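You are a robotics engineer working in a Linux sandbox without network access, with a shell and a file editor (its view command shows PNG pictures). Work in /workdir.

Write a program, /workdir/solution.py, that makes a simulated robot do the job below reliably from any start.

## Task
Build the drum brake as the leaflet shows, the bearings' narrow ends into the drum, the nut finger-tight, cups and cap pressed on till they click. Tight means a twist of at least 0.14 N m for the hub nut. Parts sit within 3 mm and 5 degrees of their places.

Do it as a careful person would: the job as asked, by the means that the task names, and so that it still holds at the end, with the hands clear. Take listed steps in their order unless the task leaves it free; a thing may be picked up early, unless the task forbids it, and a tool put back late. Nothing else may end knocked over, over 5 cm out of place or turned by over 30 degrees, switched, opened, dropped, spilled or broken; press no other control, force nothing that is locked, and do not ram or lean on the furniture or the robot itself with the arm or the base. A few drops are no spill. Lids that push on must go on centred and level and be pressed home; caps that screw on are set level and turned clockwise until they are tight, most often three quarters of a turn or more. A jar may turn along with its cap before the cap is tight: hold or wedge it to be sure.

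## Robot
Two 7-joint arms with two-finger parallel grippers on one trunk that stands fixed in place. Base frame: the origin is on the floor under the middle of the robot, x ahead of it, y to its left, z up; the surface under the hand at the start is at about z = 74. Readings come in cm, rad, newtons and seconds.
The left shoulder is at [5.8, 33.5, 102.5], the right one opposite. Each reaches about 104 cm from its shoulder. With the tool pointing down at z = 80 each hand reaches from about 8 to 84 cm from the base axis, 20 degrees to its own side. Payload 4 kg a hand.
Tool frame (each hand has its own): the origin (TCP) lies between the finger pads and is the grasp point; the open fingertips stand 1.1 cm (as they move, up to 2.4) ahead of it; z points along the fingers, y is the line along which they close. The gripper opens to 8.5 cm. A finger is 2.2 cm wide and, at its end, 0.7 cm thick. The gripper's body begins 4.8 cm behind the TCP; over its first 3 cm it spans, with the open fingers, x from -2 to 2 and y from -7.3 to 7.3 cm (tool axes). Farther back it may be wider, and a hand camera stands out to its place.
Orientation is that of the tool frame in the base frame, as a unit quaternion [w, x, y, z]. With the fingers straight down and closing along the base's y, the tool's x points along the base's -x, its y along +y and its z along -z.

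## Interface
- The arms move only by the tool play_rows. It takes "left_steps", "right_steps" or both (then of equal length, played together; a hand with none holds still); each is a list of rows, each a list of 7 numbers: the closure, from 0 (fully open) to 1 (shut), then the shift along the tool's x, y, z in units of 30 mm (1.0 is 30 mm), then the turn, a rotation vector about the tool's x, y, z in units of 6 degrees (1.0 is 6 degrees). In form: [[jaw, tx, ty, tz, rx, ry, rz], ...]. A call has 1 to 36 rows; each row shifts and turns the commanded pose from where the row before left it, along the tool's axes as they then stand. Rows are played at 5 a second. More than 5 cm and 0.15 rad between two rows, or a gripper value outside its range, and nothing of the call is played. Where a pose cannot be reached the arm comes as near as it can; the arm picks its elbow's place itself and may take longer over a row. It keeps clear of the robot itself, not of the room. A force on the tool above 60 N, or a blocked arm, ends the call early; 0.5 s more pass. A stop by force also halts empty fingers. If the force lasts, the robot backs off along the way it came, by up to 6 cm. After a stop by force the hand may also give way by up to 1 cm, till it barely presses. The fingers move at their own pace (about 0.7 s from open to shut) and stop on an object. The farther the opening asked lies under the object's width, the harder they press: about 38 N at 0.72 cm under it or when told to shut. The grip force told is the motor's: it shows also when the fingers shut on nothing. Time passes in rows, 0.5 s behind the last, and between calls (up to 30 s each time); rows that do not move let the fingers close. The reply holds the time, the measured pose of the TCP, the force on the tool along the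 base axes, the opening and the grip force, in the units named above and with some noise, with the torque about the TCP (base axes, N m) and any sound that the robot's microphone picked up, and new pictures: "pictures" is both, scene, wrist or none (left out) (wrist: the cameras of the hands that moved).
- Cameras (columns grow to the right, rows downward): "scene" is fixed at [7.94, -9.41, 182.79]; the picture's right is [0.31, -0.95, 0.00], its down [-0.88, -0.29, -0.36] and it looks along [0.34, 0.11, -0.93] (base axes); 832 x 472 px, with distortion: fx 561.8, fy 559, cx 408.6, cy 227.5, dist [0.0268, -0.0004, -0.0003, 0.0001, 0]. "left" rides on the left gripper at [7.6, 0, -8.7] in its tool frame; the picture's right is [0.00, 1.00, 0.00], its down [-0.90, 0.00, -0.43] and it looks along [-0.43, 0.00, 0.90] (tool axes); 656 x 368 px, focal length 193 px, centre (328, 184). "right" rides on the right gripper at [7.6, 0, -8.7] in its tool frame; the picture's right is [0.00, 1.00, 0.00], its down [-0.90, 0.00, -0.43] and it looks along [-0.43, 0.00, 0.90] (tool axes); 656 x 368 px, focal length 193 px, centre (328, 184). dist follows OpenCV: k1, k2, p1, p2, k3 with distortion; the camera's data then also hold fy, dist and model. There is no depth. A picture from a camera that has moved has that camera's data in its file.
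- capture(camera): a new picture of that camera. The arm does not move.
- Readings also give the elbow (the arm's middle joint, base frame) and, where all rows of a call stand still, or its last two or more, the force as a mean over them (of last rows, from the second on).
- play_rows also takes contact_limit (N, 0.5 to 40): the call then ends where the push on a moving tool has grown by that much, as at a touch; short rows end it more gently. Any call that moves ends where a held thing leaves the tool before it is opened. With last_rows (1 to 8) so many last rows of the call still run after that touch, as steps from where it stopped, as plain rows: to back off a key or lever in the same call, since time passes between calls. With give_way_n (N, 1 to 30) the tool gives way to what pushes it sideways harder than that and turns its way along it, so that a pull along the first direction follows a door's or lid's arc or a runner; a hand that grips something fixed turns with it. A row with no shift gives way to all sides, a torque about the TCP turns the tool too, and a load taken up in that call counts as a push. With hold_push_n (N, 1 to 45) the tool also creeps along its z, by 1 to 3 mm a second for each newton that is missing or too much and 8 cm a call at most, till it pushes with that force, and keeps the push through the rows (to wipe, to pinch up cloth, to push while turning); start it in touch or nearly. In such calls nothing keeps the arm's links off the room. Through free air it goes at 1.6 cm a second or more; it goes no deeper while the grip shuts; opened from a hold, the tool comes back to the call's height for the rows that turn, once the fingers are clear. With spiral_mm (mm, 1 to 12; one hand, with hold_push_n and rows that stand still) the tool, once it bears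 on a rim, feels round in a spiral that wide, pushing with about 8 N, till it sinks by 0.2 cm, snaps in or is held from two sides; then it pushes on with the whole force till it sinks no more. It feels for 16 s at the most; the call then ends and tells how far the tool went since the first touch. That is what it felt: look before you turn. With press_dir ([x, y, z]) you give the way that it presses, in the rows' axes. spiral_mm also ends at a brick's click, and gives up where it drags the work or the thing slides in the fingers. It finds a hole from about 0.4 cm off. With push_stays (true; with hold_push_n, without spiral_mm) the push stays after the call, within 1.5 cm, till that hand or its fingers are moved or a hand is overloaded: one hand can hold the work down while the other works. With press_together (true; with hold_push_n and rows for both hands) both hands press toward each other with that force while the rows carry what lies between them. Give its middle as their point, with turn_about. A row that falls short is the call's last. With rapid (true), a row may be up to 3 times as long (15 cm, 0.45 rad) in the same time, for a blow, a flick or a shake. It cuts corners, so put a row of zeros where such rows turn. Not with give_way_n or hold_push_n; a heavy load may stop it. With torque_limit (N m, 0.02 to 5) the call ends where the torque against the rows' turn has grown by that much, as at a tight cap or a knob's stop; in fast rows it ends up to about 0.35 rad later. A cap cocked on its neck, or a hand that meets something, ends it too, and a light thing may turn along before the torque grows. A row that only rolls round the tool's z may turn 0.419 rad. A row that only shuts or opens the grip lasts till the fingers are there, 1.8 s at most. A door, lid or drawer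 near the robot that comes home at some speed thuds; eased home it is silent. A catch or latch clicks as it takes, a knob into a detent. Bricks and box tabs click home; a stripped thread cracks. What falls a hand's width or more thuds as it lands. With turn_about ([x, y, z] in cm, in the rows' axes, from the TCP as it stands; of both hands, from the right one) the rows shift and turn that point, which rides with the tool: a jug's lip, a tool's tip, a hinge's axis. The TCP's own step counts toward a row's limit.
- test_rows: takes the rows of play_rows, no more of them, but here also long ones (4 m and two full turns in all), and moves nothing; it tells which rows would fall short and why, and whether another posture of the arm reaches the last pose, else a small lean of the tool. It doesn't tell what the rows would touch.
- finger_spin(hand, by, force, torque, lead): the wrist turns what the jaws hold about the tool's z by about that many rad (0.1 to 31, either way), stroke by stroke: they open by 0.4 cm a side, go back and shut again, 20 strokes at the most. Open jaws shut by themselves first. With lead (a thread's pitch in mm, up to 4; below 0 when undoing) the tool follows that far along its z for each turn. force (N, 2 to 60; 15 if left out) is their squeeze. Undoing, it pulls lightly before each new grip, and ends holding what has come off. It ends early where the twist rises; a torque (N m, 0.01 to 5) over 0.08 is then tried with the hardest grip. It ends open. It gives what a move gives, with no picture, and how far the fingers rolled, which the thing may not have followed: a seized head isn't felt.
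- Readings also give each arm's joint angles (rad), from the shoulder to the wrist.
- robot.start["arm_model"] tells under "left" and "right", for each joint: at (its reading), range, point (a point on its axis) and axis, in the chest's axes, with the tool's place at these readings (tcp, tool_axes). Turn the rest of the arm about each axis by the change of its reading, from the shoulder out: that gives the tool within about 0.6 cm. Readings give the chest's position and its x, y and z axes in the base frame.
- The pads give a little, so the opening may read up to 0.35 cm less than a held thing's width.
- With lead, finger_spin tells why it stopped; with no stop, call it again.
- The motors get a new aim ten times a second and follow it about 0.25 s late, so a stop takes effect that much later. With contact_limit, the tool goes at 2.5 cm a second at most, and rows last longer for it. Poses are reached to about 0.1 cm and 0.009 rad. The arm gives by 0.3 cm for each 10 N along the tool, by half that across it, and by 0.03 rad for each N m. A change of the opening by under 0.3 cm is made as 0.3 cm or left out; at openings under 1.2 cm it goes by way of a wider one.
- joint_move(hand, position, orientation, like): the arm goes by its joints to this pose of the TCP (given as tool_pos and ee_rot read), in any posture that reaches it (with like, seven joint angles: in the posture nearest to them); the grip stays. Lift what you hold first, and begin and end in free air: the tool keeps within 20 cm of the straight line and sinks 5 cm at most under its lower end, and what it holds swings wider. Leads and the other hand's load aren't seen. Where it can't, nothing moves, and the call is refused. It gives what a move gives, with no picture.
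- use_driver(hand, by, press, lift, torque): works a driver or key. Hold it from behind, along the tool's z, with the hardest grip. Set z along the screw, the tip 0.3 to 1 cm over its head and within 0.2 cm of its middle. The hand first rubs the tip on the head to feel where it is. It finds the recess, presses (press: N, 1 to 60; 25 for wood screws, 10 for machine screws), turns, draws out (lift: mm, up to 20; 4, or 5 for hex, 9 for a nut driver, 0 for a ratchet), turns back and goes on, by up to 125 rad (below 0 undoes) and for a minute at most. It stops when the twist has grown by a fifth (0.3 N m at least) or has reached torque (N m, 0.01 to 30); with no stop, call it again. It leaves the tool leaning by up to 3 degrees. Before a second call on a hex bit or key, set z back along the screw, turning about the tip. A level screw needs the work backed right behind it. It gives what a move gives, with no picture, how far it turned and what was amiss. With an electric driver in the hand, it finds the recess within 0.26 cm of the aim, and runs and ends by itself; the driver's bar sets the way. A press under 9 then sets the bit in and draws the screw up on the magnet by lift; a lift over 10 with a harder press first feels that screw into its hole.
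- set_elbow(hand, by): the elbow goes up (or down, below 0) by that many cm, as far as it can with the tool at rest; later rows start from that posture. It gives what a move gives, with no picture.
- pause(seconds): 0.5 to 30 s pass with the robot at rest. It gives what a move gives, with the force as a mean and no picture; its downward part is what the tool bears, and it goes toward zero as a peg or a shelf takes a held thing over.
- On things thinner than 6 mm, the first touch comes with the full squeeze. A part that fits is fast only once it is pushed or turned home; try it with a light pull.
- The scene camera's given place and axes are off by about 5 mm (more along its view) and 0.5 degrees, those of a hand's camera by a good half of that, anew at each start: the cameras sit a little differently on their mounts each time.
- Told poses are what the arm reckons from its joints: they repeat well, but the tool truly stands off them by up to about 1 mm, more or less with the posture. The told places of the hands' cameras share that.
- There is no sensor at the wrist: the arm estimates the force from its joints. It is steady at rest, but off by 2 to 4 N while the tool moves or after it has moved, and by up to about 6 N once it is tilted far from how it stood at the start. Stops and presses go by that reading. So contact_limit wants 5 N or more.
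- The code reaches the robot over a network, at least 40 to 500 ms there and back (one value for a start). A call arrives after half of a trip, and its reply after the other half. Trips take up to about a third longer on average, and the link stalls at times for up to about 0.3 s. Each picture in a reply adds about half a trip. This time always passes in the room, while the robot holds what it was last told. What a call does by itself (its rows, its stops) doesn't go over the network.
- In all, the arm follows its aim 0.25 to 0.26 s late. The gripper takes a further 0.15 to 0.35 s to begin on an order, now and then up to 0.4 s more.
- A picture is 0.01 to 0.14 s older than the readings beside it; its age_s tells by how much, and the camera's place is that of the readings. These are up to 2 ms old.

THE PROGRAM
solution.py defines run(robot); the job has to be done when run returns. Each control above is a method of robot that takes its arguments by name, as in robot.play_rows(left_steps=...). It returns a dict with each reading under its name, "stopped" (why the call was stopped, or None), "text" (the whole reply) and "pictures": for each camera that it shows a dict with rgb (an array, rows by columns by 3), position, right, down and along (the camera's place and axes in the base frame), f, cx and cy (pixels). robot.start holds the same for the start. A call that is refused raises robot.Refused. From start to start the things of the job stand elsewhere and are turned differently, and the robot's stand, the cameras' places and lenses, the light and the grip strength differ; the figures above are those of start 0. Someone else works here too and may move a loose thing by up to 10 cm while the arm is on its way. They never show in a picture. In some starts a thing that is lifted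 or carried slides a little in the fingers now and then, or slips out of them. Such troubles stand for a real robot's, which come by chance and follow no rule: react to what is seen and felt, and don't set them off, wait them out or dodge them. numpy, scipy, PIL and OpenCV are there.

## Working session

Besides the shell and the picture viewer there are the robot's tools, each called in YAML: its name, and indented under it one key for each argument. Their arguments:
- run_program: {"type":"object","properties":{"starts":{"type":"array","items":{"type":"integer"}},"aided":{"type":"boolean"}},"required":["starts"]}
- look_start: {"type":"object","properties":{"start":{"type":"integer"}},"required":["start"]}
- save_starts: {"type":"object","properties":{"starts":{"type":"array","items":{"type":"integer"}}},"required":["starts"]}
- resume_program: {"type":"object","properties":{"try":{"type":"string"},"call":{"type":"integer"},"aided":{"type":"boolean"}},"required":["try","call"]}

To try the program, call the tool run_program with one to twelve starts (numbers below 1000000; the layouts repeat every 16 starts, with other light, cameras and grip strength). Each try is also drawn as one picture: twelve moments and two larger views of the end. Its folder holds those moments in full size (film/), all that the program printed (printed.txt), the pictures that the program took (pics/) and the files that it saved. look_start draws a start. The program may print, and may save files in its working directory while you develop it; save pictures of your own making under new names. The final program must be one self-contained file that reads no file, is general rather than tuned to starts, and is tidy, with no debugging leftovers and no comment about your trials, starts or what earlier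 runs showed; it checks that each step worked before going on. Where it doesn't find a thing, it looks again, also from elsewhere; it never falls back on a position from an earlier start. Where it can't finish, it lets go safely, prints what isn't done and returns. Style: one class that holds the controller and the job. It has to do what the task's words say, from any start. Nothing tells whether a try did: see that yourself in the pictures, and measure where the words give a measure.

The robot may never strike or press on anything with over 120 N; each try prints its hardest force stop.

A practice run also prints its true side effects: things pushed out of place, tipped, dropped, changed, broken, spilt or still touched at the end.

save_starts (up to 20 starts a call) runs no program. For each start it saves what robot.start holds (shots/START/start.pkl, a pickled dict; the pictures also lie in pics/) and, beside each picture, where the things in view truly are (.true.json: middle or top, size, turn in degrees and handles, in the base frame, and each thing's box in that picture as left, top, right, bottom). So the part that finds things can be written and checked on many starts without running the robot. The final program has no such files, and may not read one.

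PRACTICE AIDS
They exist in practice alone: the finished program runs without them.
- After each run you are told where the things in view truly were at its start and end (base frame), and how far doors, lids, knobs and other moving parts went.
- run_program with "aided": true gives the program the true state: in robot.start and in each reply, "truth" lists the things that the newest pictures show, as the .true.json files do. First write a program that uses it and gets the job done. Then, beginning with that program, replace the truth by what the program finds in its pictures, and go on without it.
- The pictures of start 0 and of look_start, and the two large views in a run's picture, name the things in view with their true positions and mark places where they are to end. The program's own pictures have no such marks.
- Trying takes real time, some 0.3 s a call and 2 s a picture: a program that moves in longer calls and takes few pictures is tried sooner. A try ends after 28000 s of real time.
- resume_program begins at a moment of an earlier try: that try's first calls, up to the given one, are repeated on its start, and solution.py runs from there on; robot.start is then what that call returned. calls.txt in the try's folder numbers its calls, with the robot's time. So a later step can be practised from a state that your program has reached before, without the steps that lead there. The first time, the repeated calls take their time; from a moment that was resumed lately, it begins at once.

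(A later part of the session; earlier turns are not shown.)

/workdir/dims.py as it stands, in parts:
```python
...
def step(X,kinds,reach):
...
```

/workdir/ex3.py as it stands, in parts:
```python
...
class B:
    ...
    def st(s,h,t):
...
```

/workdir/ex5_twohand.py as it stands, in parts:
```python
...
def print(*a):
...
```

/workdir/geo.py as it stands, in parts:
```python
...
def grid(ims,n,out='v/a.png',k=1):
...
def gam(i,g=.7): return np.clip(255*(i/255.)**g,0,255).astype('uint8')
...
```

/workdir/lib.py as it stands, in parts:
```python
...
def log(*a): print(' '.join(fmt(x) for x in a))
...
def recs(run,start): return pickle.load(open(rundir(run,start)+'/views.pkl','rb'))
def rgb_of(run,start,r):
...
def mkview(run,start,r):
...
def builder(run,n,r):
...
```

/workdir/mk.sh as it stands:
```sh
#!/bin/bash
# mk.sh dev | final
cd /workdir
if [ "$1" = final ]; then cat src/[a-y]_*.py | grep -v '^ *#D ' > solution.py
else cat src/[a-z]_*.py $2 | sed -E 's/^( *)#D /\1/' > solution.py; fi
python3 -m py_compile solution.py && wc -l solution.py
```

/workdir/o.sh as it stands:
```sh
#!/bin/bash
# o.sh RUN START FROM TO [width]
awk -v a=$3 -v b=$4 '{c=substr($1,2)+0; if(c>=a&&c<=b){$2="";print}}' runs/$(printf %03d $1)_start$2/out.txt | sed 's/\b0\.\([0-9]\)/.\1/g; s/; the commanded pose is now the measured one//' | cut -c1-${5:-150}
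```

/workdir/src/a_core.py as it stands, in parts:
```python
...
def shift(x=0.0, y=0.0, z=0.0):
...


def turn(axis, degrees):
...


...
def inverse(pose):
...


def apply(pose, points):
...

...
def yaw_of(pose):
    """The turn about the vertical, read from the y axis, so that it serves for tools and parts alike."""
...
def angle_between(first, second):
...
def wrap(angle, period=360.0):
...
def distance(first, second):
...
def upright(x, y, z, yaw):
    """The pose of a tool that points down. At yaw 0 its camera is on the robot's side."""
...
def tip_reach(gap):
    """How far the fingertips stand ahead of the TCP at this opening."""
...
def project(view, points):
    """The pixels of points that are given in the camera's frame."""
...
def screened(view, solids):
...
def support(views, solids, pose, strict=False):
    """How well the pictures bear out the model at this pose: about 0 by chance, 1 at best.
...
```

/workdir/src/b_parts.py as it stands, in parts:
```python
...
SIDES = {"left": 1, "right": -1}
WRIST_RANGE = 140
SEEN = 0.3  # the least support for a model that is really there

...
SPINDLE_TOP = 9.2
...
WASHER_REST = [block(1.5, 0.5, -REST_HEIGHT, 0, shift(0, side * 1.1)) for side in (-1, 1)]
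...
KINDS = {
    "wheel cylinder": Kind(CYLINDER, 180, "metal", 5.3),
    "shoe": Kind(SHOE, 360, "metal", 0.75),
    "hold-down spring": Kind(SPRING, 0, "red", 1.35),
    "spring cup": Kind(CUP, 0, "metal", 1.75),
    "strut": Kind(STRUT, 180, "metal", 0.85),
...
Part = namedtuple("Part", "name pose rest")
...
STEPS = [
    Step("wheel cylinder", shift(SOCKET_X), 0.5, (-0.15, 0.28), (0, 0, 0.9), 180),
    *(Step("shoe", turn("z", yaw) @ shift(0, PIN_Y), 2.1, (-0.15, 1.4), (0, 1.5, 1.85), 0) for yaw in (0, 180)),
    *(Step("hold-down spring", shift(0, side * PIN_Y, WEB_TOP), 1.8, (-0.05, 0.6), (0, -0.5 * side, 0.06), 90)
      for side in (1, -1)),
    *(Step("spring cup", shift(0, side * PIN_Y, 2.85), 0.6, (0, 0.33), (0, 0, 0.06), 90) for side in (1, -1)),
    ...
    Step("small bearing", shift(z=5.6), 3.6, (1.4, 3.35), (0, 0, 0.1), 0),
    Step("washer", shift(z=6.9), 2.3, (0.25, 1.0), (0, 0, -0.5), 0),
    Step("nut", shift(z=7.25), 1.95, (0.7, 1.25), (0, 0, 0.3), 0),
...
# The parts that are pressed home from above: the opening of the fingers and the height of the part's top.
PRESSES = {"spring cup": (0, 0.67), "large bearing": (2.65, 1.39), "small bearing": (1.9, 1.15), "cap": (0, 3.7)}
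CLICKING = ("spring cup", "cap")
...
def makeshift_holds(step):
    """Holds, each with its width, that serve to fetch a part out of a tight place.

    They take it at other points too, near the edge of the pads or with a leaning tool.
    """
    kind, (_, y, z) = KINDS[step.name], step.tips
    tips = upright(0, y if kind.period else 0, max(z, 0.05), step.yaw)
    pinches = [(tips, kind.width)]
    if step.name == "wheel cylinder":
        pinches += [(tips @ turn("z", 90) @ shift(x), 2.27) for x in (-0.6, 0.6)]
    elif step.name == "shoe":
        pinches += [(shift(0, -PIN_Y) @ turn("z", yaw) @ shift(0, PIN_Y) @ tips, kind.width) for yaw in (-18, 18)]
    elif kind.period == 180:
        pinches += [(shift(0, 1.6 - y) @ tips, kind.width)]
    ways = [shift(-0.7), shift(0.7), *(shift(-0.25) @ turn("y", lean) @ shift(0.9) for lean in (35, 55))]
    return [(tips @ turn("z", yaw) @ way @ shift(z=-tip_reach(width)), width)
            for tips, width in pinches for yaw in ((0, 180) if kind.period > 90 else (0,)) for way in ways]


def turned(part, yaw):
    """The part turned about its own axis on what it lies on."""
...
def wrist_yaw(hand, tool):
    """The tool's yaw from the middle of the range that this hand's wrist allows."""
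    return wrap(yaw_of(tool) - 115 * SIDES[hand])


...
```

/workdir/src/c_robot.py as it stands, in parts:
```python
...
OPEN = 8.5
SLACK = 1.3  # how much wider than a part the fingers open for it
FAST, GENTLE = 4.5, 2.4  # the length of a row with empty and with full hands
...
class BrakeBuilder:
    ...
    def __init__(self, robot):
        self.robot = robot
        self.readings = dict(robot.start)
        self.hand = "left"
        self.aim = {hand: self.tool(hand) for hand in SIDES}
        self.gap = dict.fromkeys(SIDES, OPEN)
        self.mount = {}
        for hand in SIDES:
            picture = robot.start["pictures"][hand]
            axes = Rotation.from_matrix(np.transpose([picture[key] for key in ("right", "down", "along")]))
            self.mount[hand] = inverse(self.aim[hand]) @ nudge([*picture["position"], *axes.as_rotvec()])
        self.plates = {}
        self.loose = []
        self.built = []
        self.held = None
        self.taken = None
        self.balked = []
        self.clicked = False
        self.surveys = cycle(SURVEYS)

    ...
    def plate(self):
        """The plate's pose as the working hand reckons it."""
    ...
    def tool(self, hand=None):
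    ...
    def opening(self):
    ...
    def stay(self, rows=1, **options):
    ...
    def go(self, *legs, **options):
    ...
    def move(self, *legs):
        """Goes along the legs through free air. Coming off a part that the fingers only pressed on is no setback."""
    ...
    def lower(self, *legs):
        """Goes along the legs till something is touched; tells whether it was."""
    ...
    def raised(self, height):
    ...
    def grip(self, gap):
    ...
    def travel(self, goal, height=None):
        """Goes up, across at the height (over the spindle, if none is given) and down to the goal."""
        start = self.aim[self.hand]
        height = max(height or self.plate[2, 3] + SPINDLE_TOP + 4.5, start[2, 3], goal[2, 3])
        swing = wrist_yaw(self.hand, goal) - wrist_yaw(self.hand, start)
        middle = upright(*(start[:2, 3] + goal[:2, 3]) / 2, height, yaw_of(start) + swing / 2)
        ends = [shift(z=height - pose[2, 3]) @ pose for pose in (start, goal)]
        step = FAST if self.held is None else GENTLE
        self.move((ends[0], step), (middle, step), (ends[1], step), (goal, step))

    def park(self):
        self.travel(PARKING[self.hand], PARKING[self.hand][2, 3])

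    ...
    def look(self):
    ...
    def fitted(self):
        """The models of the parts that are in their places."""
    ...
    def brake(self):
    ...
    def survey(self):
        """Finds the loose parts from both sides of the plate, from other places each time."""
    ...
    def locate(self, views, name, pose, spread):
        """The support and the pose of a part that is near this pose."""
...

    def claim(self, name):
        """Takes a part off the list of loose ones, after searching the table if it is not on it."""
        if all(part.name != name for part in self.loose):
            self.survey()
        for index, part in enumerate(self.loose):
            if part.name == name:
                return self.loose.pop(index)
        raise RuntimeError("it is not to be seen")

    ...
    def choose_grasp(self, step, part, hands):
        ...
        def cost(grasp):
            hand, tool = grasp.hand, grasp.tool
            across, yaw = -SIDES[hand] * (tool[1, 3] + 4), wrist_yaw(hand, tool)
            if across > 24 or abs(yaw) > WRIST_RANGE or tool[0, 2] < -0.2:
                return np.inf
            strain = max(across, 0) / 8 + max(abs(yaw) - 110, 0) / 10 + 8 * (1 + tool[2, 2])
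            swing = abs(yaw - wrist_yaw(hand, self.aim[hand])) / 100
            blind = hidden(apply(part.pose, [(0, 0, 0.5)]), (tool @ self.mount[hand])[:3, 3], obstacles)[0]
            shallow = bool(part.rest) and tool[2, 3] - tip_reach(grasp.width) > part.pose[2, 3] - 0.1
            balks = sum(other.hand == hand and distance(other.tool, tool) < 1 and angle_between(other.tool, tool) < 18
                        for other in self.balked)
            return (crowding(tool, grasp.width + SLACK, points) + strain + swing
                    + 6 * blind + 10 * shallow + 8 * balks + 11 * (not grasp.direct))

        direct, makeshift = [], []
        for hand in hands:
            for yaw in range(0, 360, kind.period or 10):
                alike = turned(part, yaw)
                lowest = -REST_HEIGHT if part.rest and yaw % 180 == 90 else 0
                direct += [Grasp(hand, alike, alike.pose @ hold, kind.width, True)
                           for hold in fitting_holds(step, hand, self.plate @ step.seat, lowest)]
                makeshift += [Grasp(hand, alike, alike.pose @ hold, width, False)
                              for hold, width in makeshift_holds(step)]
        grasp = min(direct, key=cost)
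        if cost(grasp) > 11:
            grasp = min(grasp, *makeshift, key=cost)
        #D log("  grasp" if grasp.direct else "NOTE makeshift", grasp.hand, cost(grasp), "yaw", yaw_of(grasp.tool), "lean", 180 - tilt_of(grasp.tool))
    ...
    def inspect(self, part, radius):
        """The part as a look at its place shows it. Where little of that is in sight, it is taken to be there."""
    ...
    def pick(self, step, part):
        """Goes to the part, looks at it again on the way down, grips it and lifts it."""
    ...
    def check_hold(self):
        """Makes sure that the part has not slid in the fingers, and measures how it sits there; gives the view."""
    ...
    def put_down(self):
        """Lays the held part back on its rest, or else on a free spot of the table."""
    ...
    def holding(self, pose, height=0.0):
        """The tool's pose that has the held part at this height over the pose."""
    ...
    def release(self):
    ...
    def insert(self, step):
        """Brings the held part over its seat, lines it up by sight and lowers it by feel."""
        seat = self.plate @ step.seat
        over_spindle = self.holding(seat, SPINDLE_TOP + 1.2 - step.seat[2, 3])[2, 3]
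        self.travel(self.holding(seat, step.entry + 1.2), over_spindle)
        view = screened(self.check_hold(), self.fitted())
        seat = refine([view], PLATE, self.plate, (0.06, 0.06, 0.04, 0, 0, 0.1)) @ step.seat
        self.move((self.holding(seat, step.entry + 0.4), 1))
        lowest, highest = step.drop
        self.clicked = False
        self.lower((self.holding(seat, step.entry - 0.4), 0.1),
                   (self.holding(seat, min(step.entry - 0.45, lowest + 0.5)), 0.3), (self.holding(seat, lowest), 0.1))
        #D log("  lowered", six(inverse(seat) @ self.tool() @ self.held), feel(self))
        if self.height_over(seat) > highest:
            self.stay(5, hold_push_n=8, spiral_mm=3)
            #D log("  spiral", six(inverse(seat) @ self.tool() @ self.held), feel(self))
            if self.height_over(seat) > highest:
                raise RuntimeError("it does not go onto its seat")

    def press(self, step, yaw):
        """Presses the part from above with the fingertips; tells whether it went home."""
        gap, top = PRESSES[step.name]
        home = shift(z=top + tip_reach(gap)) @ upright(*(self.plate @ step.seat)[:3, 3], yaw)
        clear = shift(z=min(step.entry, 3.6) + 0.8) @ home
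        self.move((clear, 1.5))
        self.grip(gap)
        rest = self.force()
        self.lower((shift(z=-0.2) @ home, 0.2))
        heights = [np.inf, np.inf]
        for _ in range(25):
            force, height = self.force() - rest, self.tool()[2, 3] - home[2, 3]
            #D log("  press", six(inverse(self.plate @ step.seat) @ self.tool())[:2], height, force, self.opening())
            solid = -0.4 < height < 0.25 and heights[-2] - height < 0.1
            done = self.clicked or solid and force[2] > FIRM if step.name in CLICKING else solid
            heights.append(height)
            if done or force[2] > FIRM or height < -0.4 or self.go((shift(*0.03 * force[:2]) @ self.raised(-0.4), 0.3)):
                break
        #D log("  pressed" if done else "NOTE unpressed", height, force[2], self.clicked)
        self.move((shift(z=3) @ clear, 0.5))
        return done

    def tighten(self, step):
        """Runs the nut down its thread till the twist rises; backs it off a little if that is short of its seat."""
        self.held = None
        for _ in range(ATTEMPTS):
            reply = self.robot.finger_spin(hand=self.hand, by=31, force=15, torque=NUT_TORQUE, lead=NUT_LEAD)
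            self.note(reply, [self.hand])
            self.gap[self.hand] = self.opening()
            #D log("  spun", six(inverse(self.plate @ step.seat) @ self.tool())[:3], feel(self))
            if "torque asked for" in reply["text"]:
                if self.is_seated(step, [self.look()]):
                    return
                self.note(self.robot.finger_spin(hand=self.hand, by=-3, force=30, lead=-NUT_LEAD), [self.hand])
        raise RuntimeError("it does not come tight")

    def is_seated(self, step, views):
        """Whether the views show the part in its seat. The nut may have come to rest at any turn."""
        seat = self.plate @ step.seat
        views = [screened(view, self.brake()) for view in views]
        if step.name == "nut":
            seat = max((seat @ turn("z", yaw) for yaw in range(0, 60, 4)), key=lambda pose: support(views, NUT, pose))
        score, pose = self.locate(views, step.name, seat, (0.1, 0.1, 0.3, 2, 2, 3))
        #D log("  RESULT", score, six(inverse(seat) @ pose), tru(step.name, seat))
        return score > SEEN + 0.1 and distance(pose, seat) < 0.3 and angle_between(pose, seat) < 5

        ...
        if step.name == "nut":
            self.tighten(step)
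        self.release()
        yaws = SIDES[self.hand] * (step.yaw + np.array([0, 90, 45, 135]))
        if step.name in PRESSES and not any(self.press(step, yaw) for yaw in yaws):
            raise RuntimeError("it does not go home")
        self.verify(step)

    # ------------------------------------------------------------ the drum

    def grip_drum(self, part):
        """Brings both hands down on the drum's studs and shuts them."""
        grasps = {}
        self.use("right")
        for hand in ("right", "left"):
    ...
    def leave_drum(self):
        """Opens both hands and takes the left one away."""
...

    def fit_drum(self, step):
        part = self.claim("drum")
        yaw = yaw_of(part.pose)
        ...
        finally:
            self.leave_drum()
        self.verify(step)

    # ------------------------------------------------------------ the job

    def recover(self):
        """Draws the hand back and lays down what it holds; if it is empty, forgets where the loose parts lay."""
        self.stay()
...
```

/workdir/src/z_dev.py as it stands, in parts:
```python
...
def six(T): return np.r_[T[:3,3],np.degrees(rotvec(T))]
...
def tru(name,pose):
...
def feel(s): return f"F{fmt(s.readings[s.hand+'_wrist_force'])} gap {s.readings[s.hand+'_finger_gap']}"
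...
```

```bash
cd /workdir && python3 - <<'E'
p='src/b_parts.py';s=open(p).read()
s=s.replace('''    """The tool's yaw from the middle of the range that this hand's wrist allows."""
    return wrap(yaw_of(tool) - 115 * SIDES[hand])''','''    """The tool's yaw from the middle of the wrist's range, which turns along as the arm swings to the side."""
    return wrap(yaw_of(tool) - 115 * SIDES[hand] - 1.5 * tool[1, 3])''')
s=s.replace('''2.3, (0.25, 1.0), (0, 0, -0.5), 0),''','''2.3, (0.9, 1.35), (0, 0, -0.5), 0),''')
open(p,'w').write(s)
p='src/c_robot.py';s=open(p).read()
a=s.index("        swing = wrist_yaw(self.hand, goal) - wrist_yaw(self.hand, start)");b=s.index("    def park(self):")
s=s[:a]+'''        ends = [(*pose[:2, 3], wrist_yaw(self.hand, pose)) for pose in (start, goal)]
        across = [upright(x, y, height, yaw - wrist_yaw(self.hand, upright(x, y, height, 0)))
                  for x, y, yaw in np.linspace(*ends, 4)[1:3]]
        up, over = (shift(z=height - pose[2, 3]) @ pose for pose in (start, goal))
        self.move(*((pose, FAST if self.held is None else GENTLE) for pose in (up, *across, over, goal)))

'''+s[b:]
s=s.replace('''        self.move((shift(z=3) @ clear, 0.5))
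        return done''','''        self.go((clear, 0.5))
        self.move((shift(z=3) @ clear, 1))
        return done''')
s=s.replace('''        self.travel(self.holding(seat, step.entry + 1.2), over_spindle)
''','''        self.move((self.raised(over_spindle - self.tool()[2, 3]), GENTLE))
        self.check_hold()
        self.travel(self.holding(seat, step.entry + 1.2), over_spindle)
''')
s=s.replace('''        """Brings the held part over its seat, lines it up by sight and lowers it by feel."""''','''        """Brings the held part over its seat, lines it up by sight, lowers it by feel and lets go; gives its pose."""''')
s=s.replace('''                raise RuntimeError("it does not go onto its seat")

    def press''','''                raise RuntimeError("it does not go onto its seat")
        pose = self.tool() @ self.held
        self.release()
        return pose

    def press''')
s=s.replace('''    def tighten(self, step):
        """Runs the nut down its thread till the twist rises; backs it off a little if that is short of its seat."""
        self.held = None
''','''    def tighten(self, step, nut):
        """Runs the nut down its thread till the twist rises; backs it off a little if that is short of its seat."""
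        width = KINDS["nut"].width
        height = nut[2, 3] + step.tips[2] + tip_reach(width)
        goal = upright(*self.plate[:2, 3], height, wrap(yaw_of(nut), 60))
        self.gap[self.hand] = width + SLACK
        self.move((shift(z=2.5) @ goal, 1.5))
        self.lower((goal, 0.4))
''')
s=s.replace('''                if self.is_seated(step, [self.look()]):
                    return
''','''                if self.is_seated(step, [self.look()]):
                    self.release()
                    return
''')
a=s.index("    def is_seated(self, step, views):");b=s.index("    # ------------------------------------------------------------ the drum")
s=s[:a]+'''    def look_at_seat(self, step, yaw):
        self.gap[self.hand] = OPEN
        self.travel(upright(*apply(self.plate, (*step.seat[:2, 3], SPINDLE_TOP + 4.5)), yaw * SIDES[self.hand]))
        return self.look()

    def find_over_seat(self, step, views, heights):
        """The part's pose if the views show it near one of these heights over its seat. The nut may be turned."""
        views = [screened(view, self.brake()) for view in views]
        yaws = range(0, 60, 4) if step.name == "nut" else [0]
        trials = [self.plate @ step.seat @ shift(z=height) @ turn("z", yaw) for height in heights for yaw in yaws]
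        trial = max(trials, key=lambda pose: support(views, KINDS[step.name].solids, pose))
        score, pose = self.locate(views, step.name, trial, (0.1, 0.1, 0.3, 2, 2, 3))
        #D log("  RESULT", score, six(inverse(self.plate @ step.seat) @ pose), tru(step.name, pose))
        seen = score > SEEN + 0.15 and distance(pose, trial) < 0.3 and angle_between(pose, trial) < 5
        return pose if seen else None

    def is_seated(self, step, views):
        return self.find_over_seat(step, views, [0]) is not None

    def verify(self, step):
        """Makes sure by sight that the part is in its seat, from more sides if the first look leaves a doubt."""
        views, yaws = [self.look()], [135, 45]
        while not self.is_seated(step, views[-2:]):
            if not yaws:
                raise RuntimeError("it is not in its seat")
            #D log("NOTE again")
            views.append(self.look_at_seat(step, yaws.pop()))

    def bring(self, step):
        """Gets the part onto what guides it, unless an earlier attempt has left it there; gives its pose."""
        if self.taken and self.is_missing(step.name):
            views = [self.look_at_seat(step, yaw) for yaw in (45, 135)]
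            pose = self.find_over_seat(step, views, np.arange(0, step.entry, 0.15))
            #D log("NOTE guide", pose is not None)
            if pose is not None:
                return pose
        self.pick(step, self.claim(step.name))
        return self.insert(step)

    def fit_part(self, step):
        pose = self.bring(step)
        if step.name == "nut":
            self.tighten(step, pose)
        yaws = SIDES[self.hand] * (step.yaw + np.array([0, 90, 45, 135]))
        if step.name in PRESSES and not any(self.press(step, yaw) for yaw in yaws):
            raise RuntimeError("it does not go home")
        self.verify(step)

'''+s[b:]
open(p,'w').write(s)
E
cat lib.py; cat rs.py
```

```text
import pickle,json,glob,time,re,sys
from geo import grid,gam,Image
def log(*a): print(' '.join(fmt(x) for x in a))
src=''.join(open(f).read() for f in sorted(glob.glob('src/[a-y]_*.py')))
exec(compile(re.sub(r'(?m)^( *)#D ',r'\1',src) if '-D' in sys.argv else src,'solution_src','exec'))
_d=open('src/z_dev.py').read();exec(_d[:_d.index('def log(')])
def rundir(run,start): return glob.glob(f'runs/{run:03d}_start{start}')[0]
def recs(run,start): return pickle.load(open(rundir(run,start)+'/views.pkl','rb'))
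def rgb_of(run,start,r):
    d=rundir(run,start);N=sorted({int(f.split('/')[-1].split('_')[0]) for f in glob.glob(d+'/pics/*.png')})
    return np.array(Image.open(f"{d}/pics/{N[r['pic']]:03d}_{r['hand']}.png").convert('RGB'))
def mkview(run,start,r):
    im=cv2.GaussianBlur(rgb_of(run,start,r).astype(np.float32),(0,0),.5)
    return View(im,grain_of(im),r['tool'],r['camera'],r['focal'],r['centre'],placed(r['tool'],gripper_solids(r['gap'],.08)))
def rec(run,start,call,hand=None): return [r for r in recs(run,start) if r['call']==call and hand in(None,r['hand'])][0]
def brake_of(r):
    P=r['plates'][r['hand']];return placed(P,PLATE+STAND)+[s for st in STEPS[:r['built']] for s in placed(P@st.seat,KINDS[st.name].solids)]
def start_truth(n):
    T={}
    for f in glob.glob(f'shots/{n%16}/pics/000_*.true.json'):
        for t in json.load(open(f))['things']: T[t['name'],tuple(t['centre'])]=t
    return list(T.values())
def builder(run,n,r):
    class Rb: pass
    rb=Rb();rb.start=pickle.load(open(f'shots/{n%16}/start.pkl','rb'));B=BrakeBuilder(rb)
    B.plates=r['plates'];B.mount=r['mount'];B.built=STEPS[:r['built']];B.hand=r['hand'];B.loose=[Part(a,b,WASHER_REST if c else []) for a,b,c in r['loose']];return B
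def surveys(run,n):
    R=[r for r in recs(run,n) if 'survey' in r['by'][-2:]];k=4 if run<19 else 6
    return [R[i:i+k] for i in range(0,len(R)-k+1,k)]
def sviews(run,n,rs): return [screened(mkview(run,n,r),brake_of(r)) for r in rs],rs[-1]['plates'][rs[-1]['hand']][2,3]-5,list({(t['name'],round(t['centre'][0]),round(t['centre'][1])):t for r in rs for t in r['truth']}.values())
from lib import *
# rs.py RUN START CALL HAND < body : builds a dev solution that resumes with the recorded state and runs body(s)
run,n,call=map(int,sys.argv[1:4]);r=[q for q in recs(run,n) if q['call']<=call][-1]
st={k:r[k] for k in('plates','mount','built','held','loose')}
open('v/resume.py','w').write(f'''
ST=pickle.loads({pickle.dumps(st)!r})
_init=BrakeBuilder.__init__
def init(s,robot):
    class R: start=dict(robot.start,pictures={{h:dict(right=[1,0,0],down=[0,1,0],along=[0,0,1],position=[0,0,0]) for h in SIDES}})
    _init(s,R);s.robot=robot;s.plates=ST['plates'];s.mount=ST['mount'];s.built=STEPS[:ST['built']];s.hand={sys.argv[4]!r}
    s.loose=[Part(a,b,WASHER_REST if c else []) for a,b,c in ST['loose']];s.gap={{h:min(8.5,s.readings[h+'_finger_gap']) for h in SIDES}}
BrakeBuilder.__init__=init
def build(s):
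    step=STEPS[len(s.built)]
'''+''.join('    '+l for l in sys.stdin)+'BrakeBuilder.build=build\n')
import os;os.system('./mk.sh dev v/resume.py')
```

```bash
cd /workdir && python3 - <<'E'
p='src/c_robot.py';s=open(p).read()
a=s.index("    def claim(self, name):");b=s.index("        for index, part in enumerate(self.loose):")
s=s[:a]+'''    def is_missing(self, name):
        """Whether the table holds fewer parts of this name than are still to be fitted. Searches it if it seems so."""
        needed = sum(step.name == name for step in STEPS[len(self.built):])
        if sum(part.name == name for part in self.loose) < needed:
            self.survey()
        return sum(part.name == name for part in self.loose) < needed

    def claim(self, name):
        """Takes a part off the list of loose ones."""
'''+s[b:]
s=s.replace("if self.taken and self.is_missing(step.name):","if self.is_missing(step.name) and self.taken:")
s=s.replace('''    def fit_drum(self, step):
        part = self.claim("drum")''','''    def bring_drum(self, step):
        part = self.claim("drum")''')
s=s.replace('''            self.leave_drum()
        self.verify(step)
''','''            self.leave_drum()

    def fit_drum(self, step):
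        if not (self.is_missing("drum") and self.taken):
            self.bring_drum(step)
        self.verify(step)
''')
s=s.replace('''            self.balked = []
            setback =''','''            self.balked, self.taken = [], None
            setback =''')
open(p,'w').write(s)
E
cat > t9.py <<'E'
from lib import *
# support for each part over its seat, when it is there and when it is not
out={}
for run,n in [(25,k) for k in (18,19,30,31,33)]+[(24,5)]:
    V={r['built']:r for r in recs(run,n) if 'verify' in r['by']}
    for k,prev in {3:1,4:2,5:3,6:4,9:8,11:10,12:11,13:12,14:13}.items():
        res=[]
        for j in (k,prev):
            r=dict(V[j],built=k);B=builder(run,n,r);st=STEPS[k];S=KINDS[st.name].solids
            vs=[screened(mkview(run,n,r),B.brake())]
            tr=[B.plate@st.seat@shift(z=h)@turn('z',y) for h in np.arange(0,st.entry,.15) for y in (range(0,60,4) if st.name=='nut' else [0])]
            t=max(tr,key=lambda p:support(vs,S,p));sc,p=B.locate(vs,st.name,t,(.1,.1,.3,2,2,3))
            res+=[sc,support(vs,S,p,True),(inverse(B.plate@st.seat)@p)[2,3],distance(p,t)]
        out.setdefault(st.name,[]).append(res)
for k,v in out.items(): v=np.array(v);print(k,'there',v[:,:4].min(0),v[:,2:4].max(0),'absent',v[:,4:].max(0),v[:,6:].min(0))
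E
python3 t9.py
```

```text
hold-down spring there [ 0.59  0.48 -0.11  0.02] [0.19 0.16] absent [0.08 0.09 1.71 0.13] [0.28 0.04]
spring cup there [0.61 0.54 0.08 0.03] [0.23 0.14] absent [0.29 0.15 0.08 0.11] [-0.07  0.01]
large bearing there [0.63 0.46 0.06 0.05] [0.26 0.27] absent [0.25 0.14 1.17 0.23] [-0.22  0.03]
small bearing there [0.48 0.32 0.67 0.03] [0.8  0.09] absent [0.5  0.32 0.38 0.15] [0.29 0.07]
washer there [0.5  0.42 0.14 0.08] [0.2  0.16] absent [0.54 0.34 0.49 0.23] [0.03 0.09]
nut there [ 0.72  0.58 -0.02  0.01] [0.06 0.06] absent [0.33 0.23 0.42 0.08] [-0.05  0.02]
cap there [0.66 0.47 0.08 0.04] [0.18 0.16] absent [ 0.25  0.19 -0.06  0.24] [-0.23  0.11]
```

```bash
cd /workdir && cat > t10.py <<'E'
from lib import *
ims=[]
for run,n in [(25,18),(25,33)]:
    V={r['built']:r for r in recs(run,n) if 'verify' in r['by']}
    for k in (10,11,12):
        r=V[k];v=mkview(run,n,r);c=project(v,apply(inverse(v.camera)@r['plates'][r['hand']],[0,0,7.2])).astype(int)
        ims.append(gam(rgb_of(run,n,r))[c[1]-36:c[1]+36,c[0]-44:c[0]+44])
grid(ims,3,k=4)
E
python3 t10.py
```

```text
(no output)
```

View /workdir/v/a.png

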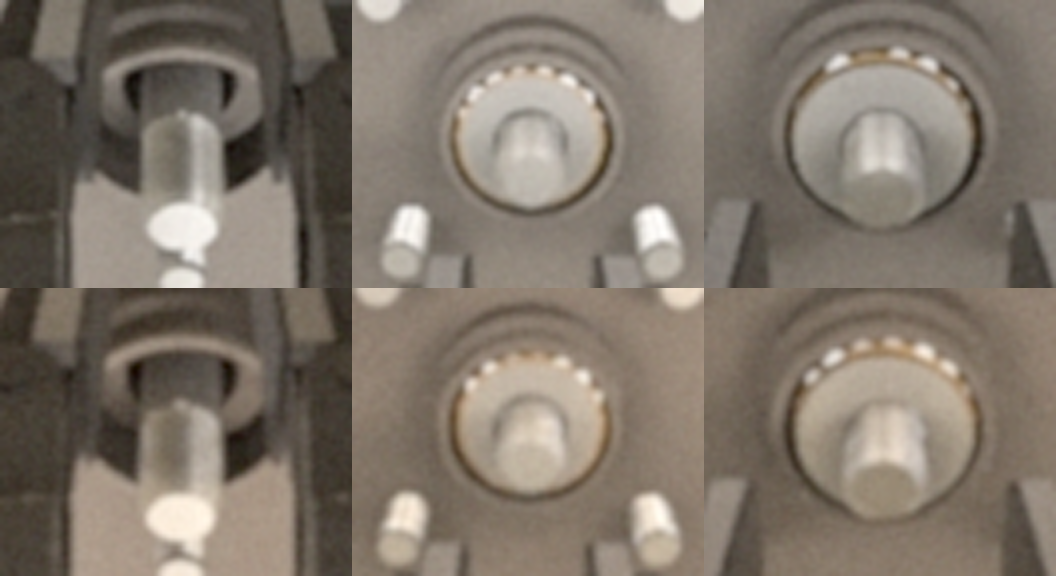

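```bash
cd /workdir && python3 - <<'E'
p='src/b_parts.py';s=open(p).read()
s=s.replace('''PRESSES = {"spring cup": (0, 0.67), "large bearing": (2.65, 1.39), "small bearing": (1.9, 1.15), "cap": (0, 3.7)}''','''PRESSES = {"spring cup": (0, 0.67), "large bearing": (2.65, 1.39), "small bearing": (1.9, 1.15), "washer": (1.9, 0.3),
           "cap": (0, 3.7)}''')
open(p,'w').write(s)
p='src/c_robot.py';s=open(p).read()
s=s.replace("solid = -0.4 < height < 0.25 and","solid = -0.2 < height < 0.25 and")
s=s.replace("seen = score > SEEN + 0.15 and","seen = score > SEEN + 0.1 and")
open(p,'w').write(s)
E
grep "STEP washer" runs/025_start33/out.txt
C=$(grep "STEP washer 0" runs/025_start33/out.txt | sed -E 's/^c([0-9]+).*/\1/'); python3 rs.py 25 33 $C right <<'E'
part=s.claim('washer');s.pick(step,part);s.loose.append(part);s.taken=s.taken._replace(rest=[]);s.put_down();part=s.loose.pop(0)
for z,pre,ask in [(0,3.85,3.35),(-.1,3.85,3.35),(-.2,3.85,3.35),(-.1,3.85,3.1),(-.2,3.85,3.1),(-.1,None,3.3),(-.2,None,2.45),(-.1,3.85,3.5)]:
    s.gap['right']=4.75
    T=lambda:upright(*part.pose[:2,3],s.table+z+tip_reach(3.45),-100)
    s.travel(shift(z=4)@T(),80);part=s.inspect(part,1.0)
    s.move((shift(z=1)@T(),1));s.go((T(),.2));f0=feel(s)
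    if pre: s.grip(pre)
    f1=feel(s);s.grip(ask);f2=feel(s)
    s.go((s.raised(.6),.3),(s.raised(1.5),.5));s.go((shift(2)@s.raised(0),2.4),(s.raised(0),2.4));s.stay(15);s.look()
    log('V',z,pre,ask,f0,f1,f2,'|',s.opening(),tru('washer',part.pose))
    s.go((shift(z=.1)@T(),.3));s.grip(4.75);s.go((s.raised(3),1))
E
```

```text
c316 p82 t648 STEP washer 0
1433 solution.py
```

resume_program:
  try: "025_start33"
  call: 316
  aided: true

```text
start 33: the program ran to its end; ended at 664 s after 9 calls; force stops 0; side effects: none; picture: runs/026_start33/film.png
truly, at the start (base frame, cm): wheel cylinder middle [30.6, -11.4, 75.8], turned -92.0 degrees; lined shoe middle [50.7, 18.7, 75.5], turned 121.0 degrees; hold-down spring middle [40.1, 17.2, 74.5], turned -85.0 degrees; lined shoe middle [67.6, 31.9, 75.5], turned 78.0 degrees; hold-down spring middle [42.6, 7.7, 74.5], turned -122.0 degrees; adjuster strut middle [33.5, 20.4, 74.8], turned -83.0 degrees; return spring middle [47.3, 35.6, 74.6], turned -90.0 degrees; large bearing middle [33.8, -21.2, 74.7], turned -98.0 degrees; hub drum middle [49.9, -17.3, 77.3], turned -98.0 degrees; small bearing middle [35.1, -29.4, 74.6], turned -86.0 degrees; thrust washer middle [50.2, -36.0, 75.3], turned -89.0 degrees; spring cup middle [39.0, 7.0, 74.4], turned -86.0 degrees; spring cup middle [37.3, 0.9, 74.4], turned -123.0 degrees; hub nut middle [45.0, -35.0, 74.6], turned -125.0 degrees; grease cap middle [60.7, -40.5, 75.9], turned -61.0 degrees
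truly, at the end (base frame, cm): wheel cylinder middle [60.5, 2.9, 80.8], turned 90.0 degrees; lined shoe middle [54.0, 8.8, 80.5], turned 90.0 degrees; lined shoe middle [54.0, -2.8, 80.5], turned -90.0 degrees; adjuster strut middle [58.2, 3.0, 81.5], turned -90.0 degrees; return spring middle [49.9, 3.0, 81.3], turned -90.0 degrees; large bearing middle [54.0, 3.0, 80.9], turned -59.0 degrees; hub drum middle [54.0, 3.0, 82.6], turned -90.0 degrees; small bearing middle [54.0, 3.0, 85.2], turned 134.0 degrees; thrust washer middle [50.3, -36.0, 75.3], turned -89.0 degrees; spring cup middle [54.0, 10.0, 82.3], turned -21.0 degrees; spring cup middle [54.0, -4.0, 82.3], turned -114.0 degrees; hub nut middle [45.0, -35.0, 74.6], turned -125.0 degrees; grease cap middle [60.7, -40.5, 75.9], turned -61.0 degrees; washer rest middle [50.2, -36.0, 74.6], turned -89.0 degrees; leaflet middle [74.9, -8.5, 87.3], turned -95.0 degrees
eBuilder(robot).build()
         ~~~~~~~~~~~~~~~~~~~~~~~~~^^
  File "solution.py", line 1422, in build
    part=s.claim('washer');s.pick(step,part);s.loose.append(part);s.taken=s.taken._replace(rest=[]);s.put_down();part=s.loose.pop(0)
                           ~~~~~~^^^^^^^^^^^
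  File "solution.py", line 1004, in pick
    raise RuntimeError("the grip missed it")
RuntimeError: the grip missed it
```

```bash
cd /workdir && ./o.sh 26 33 0 10 | head; ./o.sh 25 33 316 326; python3 st.py gripped 23 24 25 | grep -E "washer|bearing"
```

```text
c0  t0 grasp right 10.01 yaw -59.71 lean .00
c2  t653 inspect 1.00 .87 139 moved [-.05 .04 1.23] TRUE [50.2, -36.0] foot 75.2 yaw -89.0 tilt 0 [50.21 -36.09 1.52]
c2  t653 grasp right 10.08 yaw -58.48 lean .00
c5  t658 inspect .00 .83 174 moved [-.02 .01 -.17] TRUE [50.2, -36.0] foot 75.2 yaw -89.0 tilt 0 [50.21 -36.06 -58.65]
c7  t662 missed F[.50 2.50 2.60] gap 2.88
c9  t664 Traceback (most recent call last):
File  line 1408, in run
try: 
~~~~~~~~~~~~~~~~~~~~~~~~~^^ 
File  line 1422, in build
c316  t648 RESULT .59 [-.06 -.00 .11 -.12 -1.53 -.00] TRUE [54.0, 3.0] foot 84.6 yaw 134.0 tilt 1
c316  t648 STEP washer 0
c316  t648 grasp right 1.90 yaw -89.71 lean .00
c318  t654 inspect 1.00 .92 146 moved [-.07 .05 .78] TRUE [50.2, -36.0] foot 75.2 yaw -89.0 tilt 0 [50.19 -36.08 1.07]
c318  t654 grasp right 1.01 yaw -88.93 lean .00
c321  t659 inspect .00 .89 182 moved [-.01 .03 -.27] TRUE [50.2, -36.0] foot 75.2 yaw -89.0 tilt 0 [50.22 -36.07 -89.20]
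c323  t662 gripped F[.40 1.30 1.10] gap 3.4
c325  t664 hold .87 -.00 [-.00 .02 .00 -.19 -.40 -.00] TRUE [50.3, -36.0] foot 76.2 yaw -89.0 tilt 0 [-.05 .02 .07 -.19 -.01 -.00] at [50.22 -36.08 76
large bearing 16 | min -.60 -1.90 -.80 4.29 | max 2.60 1.70 4.90 4.52
small bearing 15 | min -1.30 -1.40 -.80 3.80 | max 1.00 1.60 4.20 3.92
washer 11 | min -1.50 -2.40 -.40 3.38 | max 1.40 1.30 4.10 3.45
```

```bash
cd /workdir && python3 rs.py 25 33 318 right <<'E'
r=[q for q in [] ]
part=Part('washer',shift(50.2,-36.08,s.table+1.2)@turn('z',1),WASHER_REST);s.pick(step,part);s.loose.append(part);s.taken=s.taken._replace(rest=[]);s.put_down();part=s.loose.pop(0)
for z,pre,ask in [(0,3.85,3.35),(-.1,3.85,3.35),(-.2,3.85,3.35),(-.1,3.85,3.1),(-.2,3.85,3.1),(-.1,None,3.3),(-.2,None,2.45),(-.1,3.85,3.5)]:
    s.gap['right']=4.75
    T=lambda:upright(*part.pose[:2,3],s.table+z+tip_reach(3.45),-100)
    s.travel(shift(z=4)@T(),80);part=s.inspect(part,1.0)
    s.move((shift(z=1)@T(),1));s.go((T(),.2));f0=feel(s)
    if pre: s.grip(pre)
    f1=feel(s);s.grip(ask);f2=feel(s)
    s.go((s.raised(.6),.3),(s.raised(1.5),.5));s.go((shift(2)@s.raised(0),2.4),(s.raised(0),2.4));s.stay(15);s.look()
    log('V',z,pre,ask,f0,f1,f2,'|',s.opening(),tru('washer',part.pose))
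    s.go((shift(z=.1)@T(),.3));s.grip(4.75);s.go((s.raised(3),1))
E
```

```text
1434 solution.py
```

resume_program:
  try: "025_start33"
  call: 316
  aided: true

```text
start 33: the program ran to its end; ended at 865 s after 138 calls; force stops 0; side effects: none; picture: runs/027_start33/film.png
truly, at the start (base frame, cm): wheel cylinder middle [30.6, -11.4, 75.8], turned -92.0 degrees; lined shoe middle [50.7, 18.7, 75.5], turned 121.0 degrees; hold-down spring middle [40.1, 17.2, 74.5], turned -85.0 degrees; lined shoe middle [67.6, 31.9, 75.5], turned 78.0 degrees; hold-down spring middle [42.6, 7.7, 74.5], turned -122.0 degrees; adjuster strut middle [33.5, 20.4, 74.8], turned -83.0 degrees; return spring middle [47.3, 35.6, 74.6], turned -90.0 degrees; large bearing middle [33.8, -21.2, 74.7], turned -98.0 degrees; hub drum middle [49.9, -17.3, 77.3], turned -98.0 degrees; small bearing middle [35.1, -29.4, 74.6], turned -86.0 degrees; thrust washer middle [50.2, -36.0, 75.3], turned -89.0 degrees; spring cup middle [39.0, 7.0, 74.4], turned -86.0 degrees; spring cup middle [37.3, 0.9, 74.4], turned -123.0 degrees; hub nut middle [45.0, -35.0, 74.6], turned -125.0 degrees; grease cap middle [60.7, -40.5, 75.9], turned -61.0 degrees
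truly, at the end (base frame, cm): hub drum middle [54.0, 3.0, 82.6], turned -90.0 degrees; small bearing middle [54.0, 3.0, 85.2], turned 134.0 degrees; thrust washer middle [56.8, -31.7, 74.1], turned -90.0 degrees; hub nut middle [45.0, -35.0, 74.6], turned -125.0 degrees; grease cap middle [60.7, -40.5, 75.9], turned -61.0 degrees; washer rest middle [50.2, -36.0, 74.6], turned -89.0 degrees; leaflet middle [74.9, -8.5, 87.3], turned -95.0 degrees
```

```bash
cd /workdir && ./o.sh 27 33 0 300 230 | grep -E " V |>>" | sed -E 's/F\[[^ ]+ [^ ]+ ([^ ]+)\]/F\1/g'
```

```text
c26  t695 V 0 3.85 3.35 F.90 gap 4.72 F.30 gap 3.8 F.30 gap 3.56 | 3.56 TRUE [57.0, -31.9] foot 75.6 yaw -89.0 tilt 0
c42  t719 V -.10 3.85 3.35 F.50 gap 4.75 F1.60 gap 3.89 F1.00 gap 3.56 | 3.56 TRUE [56.9, -31.8] foot 75.4 yaw -90.0 tilt 0
c58  t743 V -.20 3.85 3.35 F.90 gap 4.75 F2.30 gap 3.89 F4.30 gap 3.56 | 3.56 TRUE [56.9, -31.8] foot 75.4 yaw -91.0 tilt 0
c74  t767 V -.10 3.85 3.10 F1.40 gap 4.75 F1.50 gap 3.83 F1.10 gap 3.56 | 3.56 TRUE [56.9, -31.8] foot 75.5 yaw -91.0 tilt 0
c90  t791 V -.20 3.85 3.10 F.50 gap 4.75 F2.50 gap 3.83 F3.20 gap 3.56 | 3.56 TRUE [56.9, -31.7] foot 75.4 yaw -90.0 tilt 0
c104  t813 V -.10 None 3.30 F.60 gap 4.75 F.60 gap 4.75 F2.30 gap 3.56 | 3.56 TRUE [57.0, -31.7] foot 75.5 yaw -90.0 tilt 0
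c118  t835 V -.20 None 2.45 F1.10 gap 4.75 F1.10 gap 4.75 F3.40 gap 3.56 | 3.56 TRUE [56.9, -31.7] foot 75.4 yaw -91.0 tilt 0
c134  t859 V -.10 3.85 3.50 F.80 gap 4.72 F1.80 gap 3.83 F1.50 gap 3.56 | 3.56 TRUE [56.9, -31.7] foot 75.4 yaw -91.0 tilt 0
```

```bash
cd /workdir && python3 - <<'E'
p='src/b_parts.py';s=open(p).read()
s=s.replace('''SEEN = 0.3  #''','''GRAZE = -0.15  # the height at which the fingertips just bear on what a thin part lies on
SEEN = 0.3  #''')
s=s.replace("max(z, 0.05), step.yaw)","max(z, GRAZE), step.yaw)")
open(p,'w').write(s)
p='src/c_robot.py';s=open(p).read()
s=s.replace("yaw % 180 == 90 else 0","yaw % 180 == 90 else GRAZE")
s=s.replace("> part.pose[2, 3] - 0.1\n","> part.pose[2, 3] + 2 * GRAZE\n")
s=s.replace("10 * shallow","6 * shallow")
open(p,'w').write(s)
E
./mk.sh dev
```

```text
1412 solution.py
```

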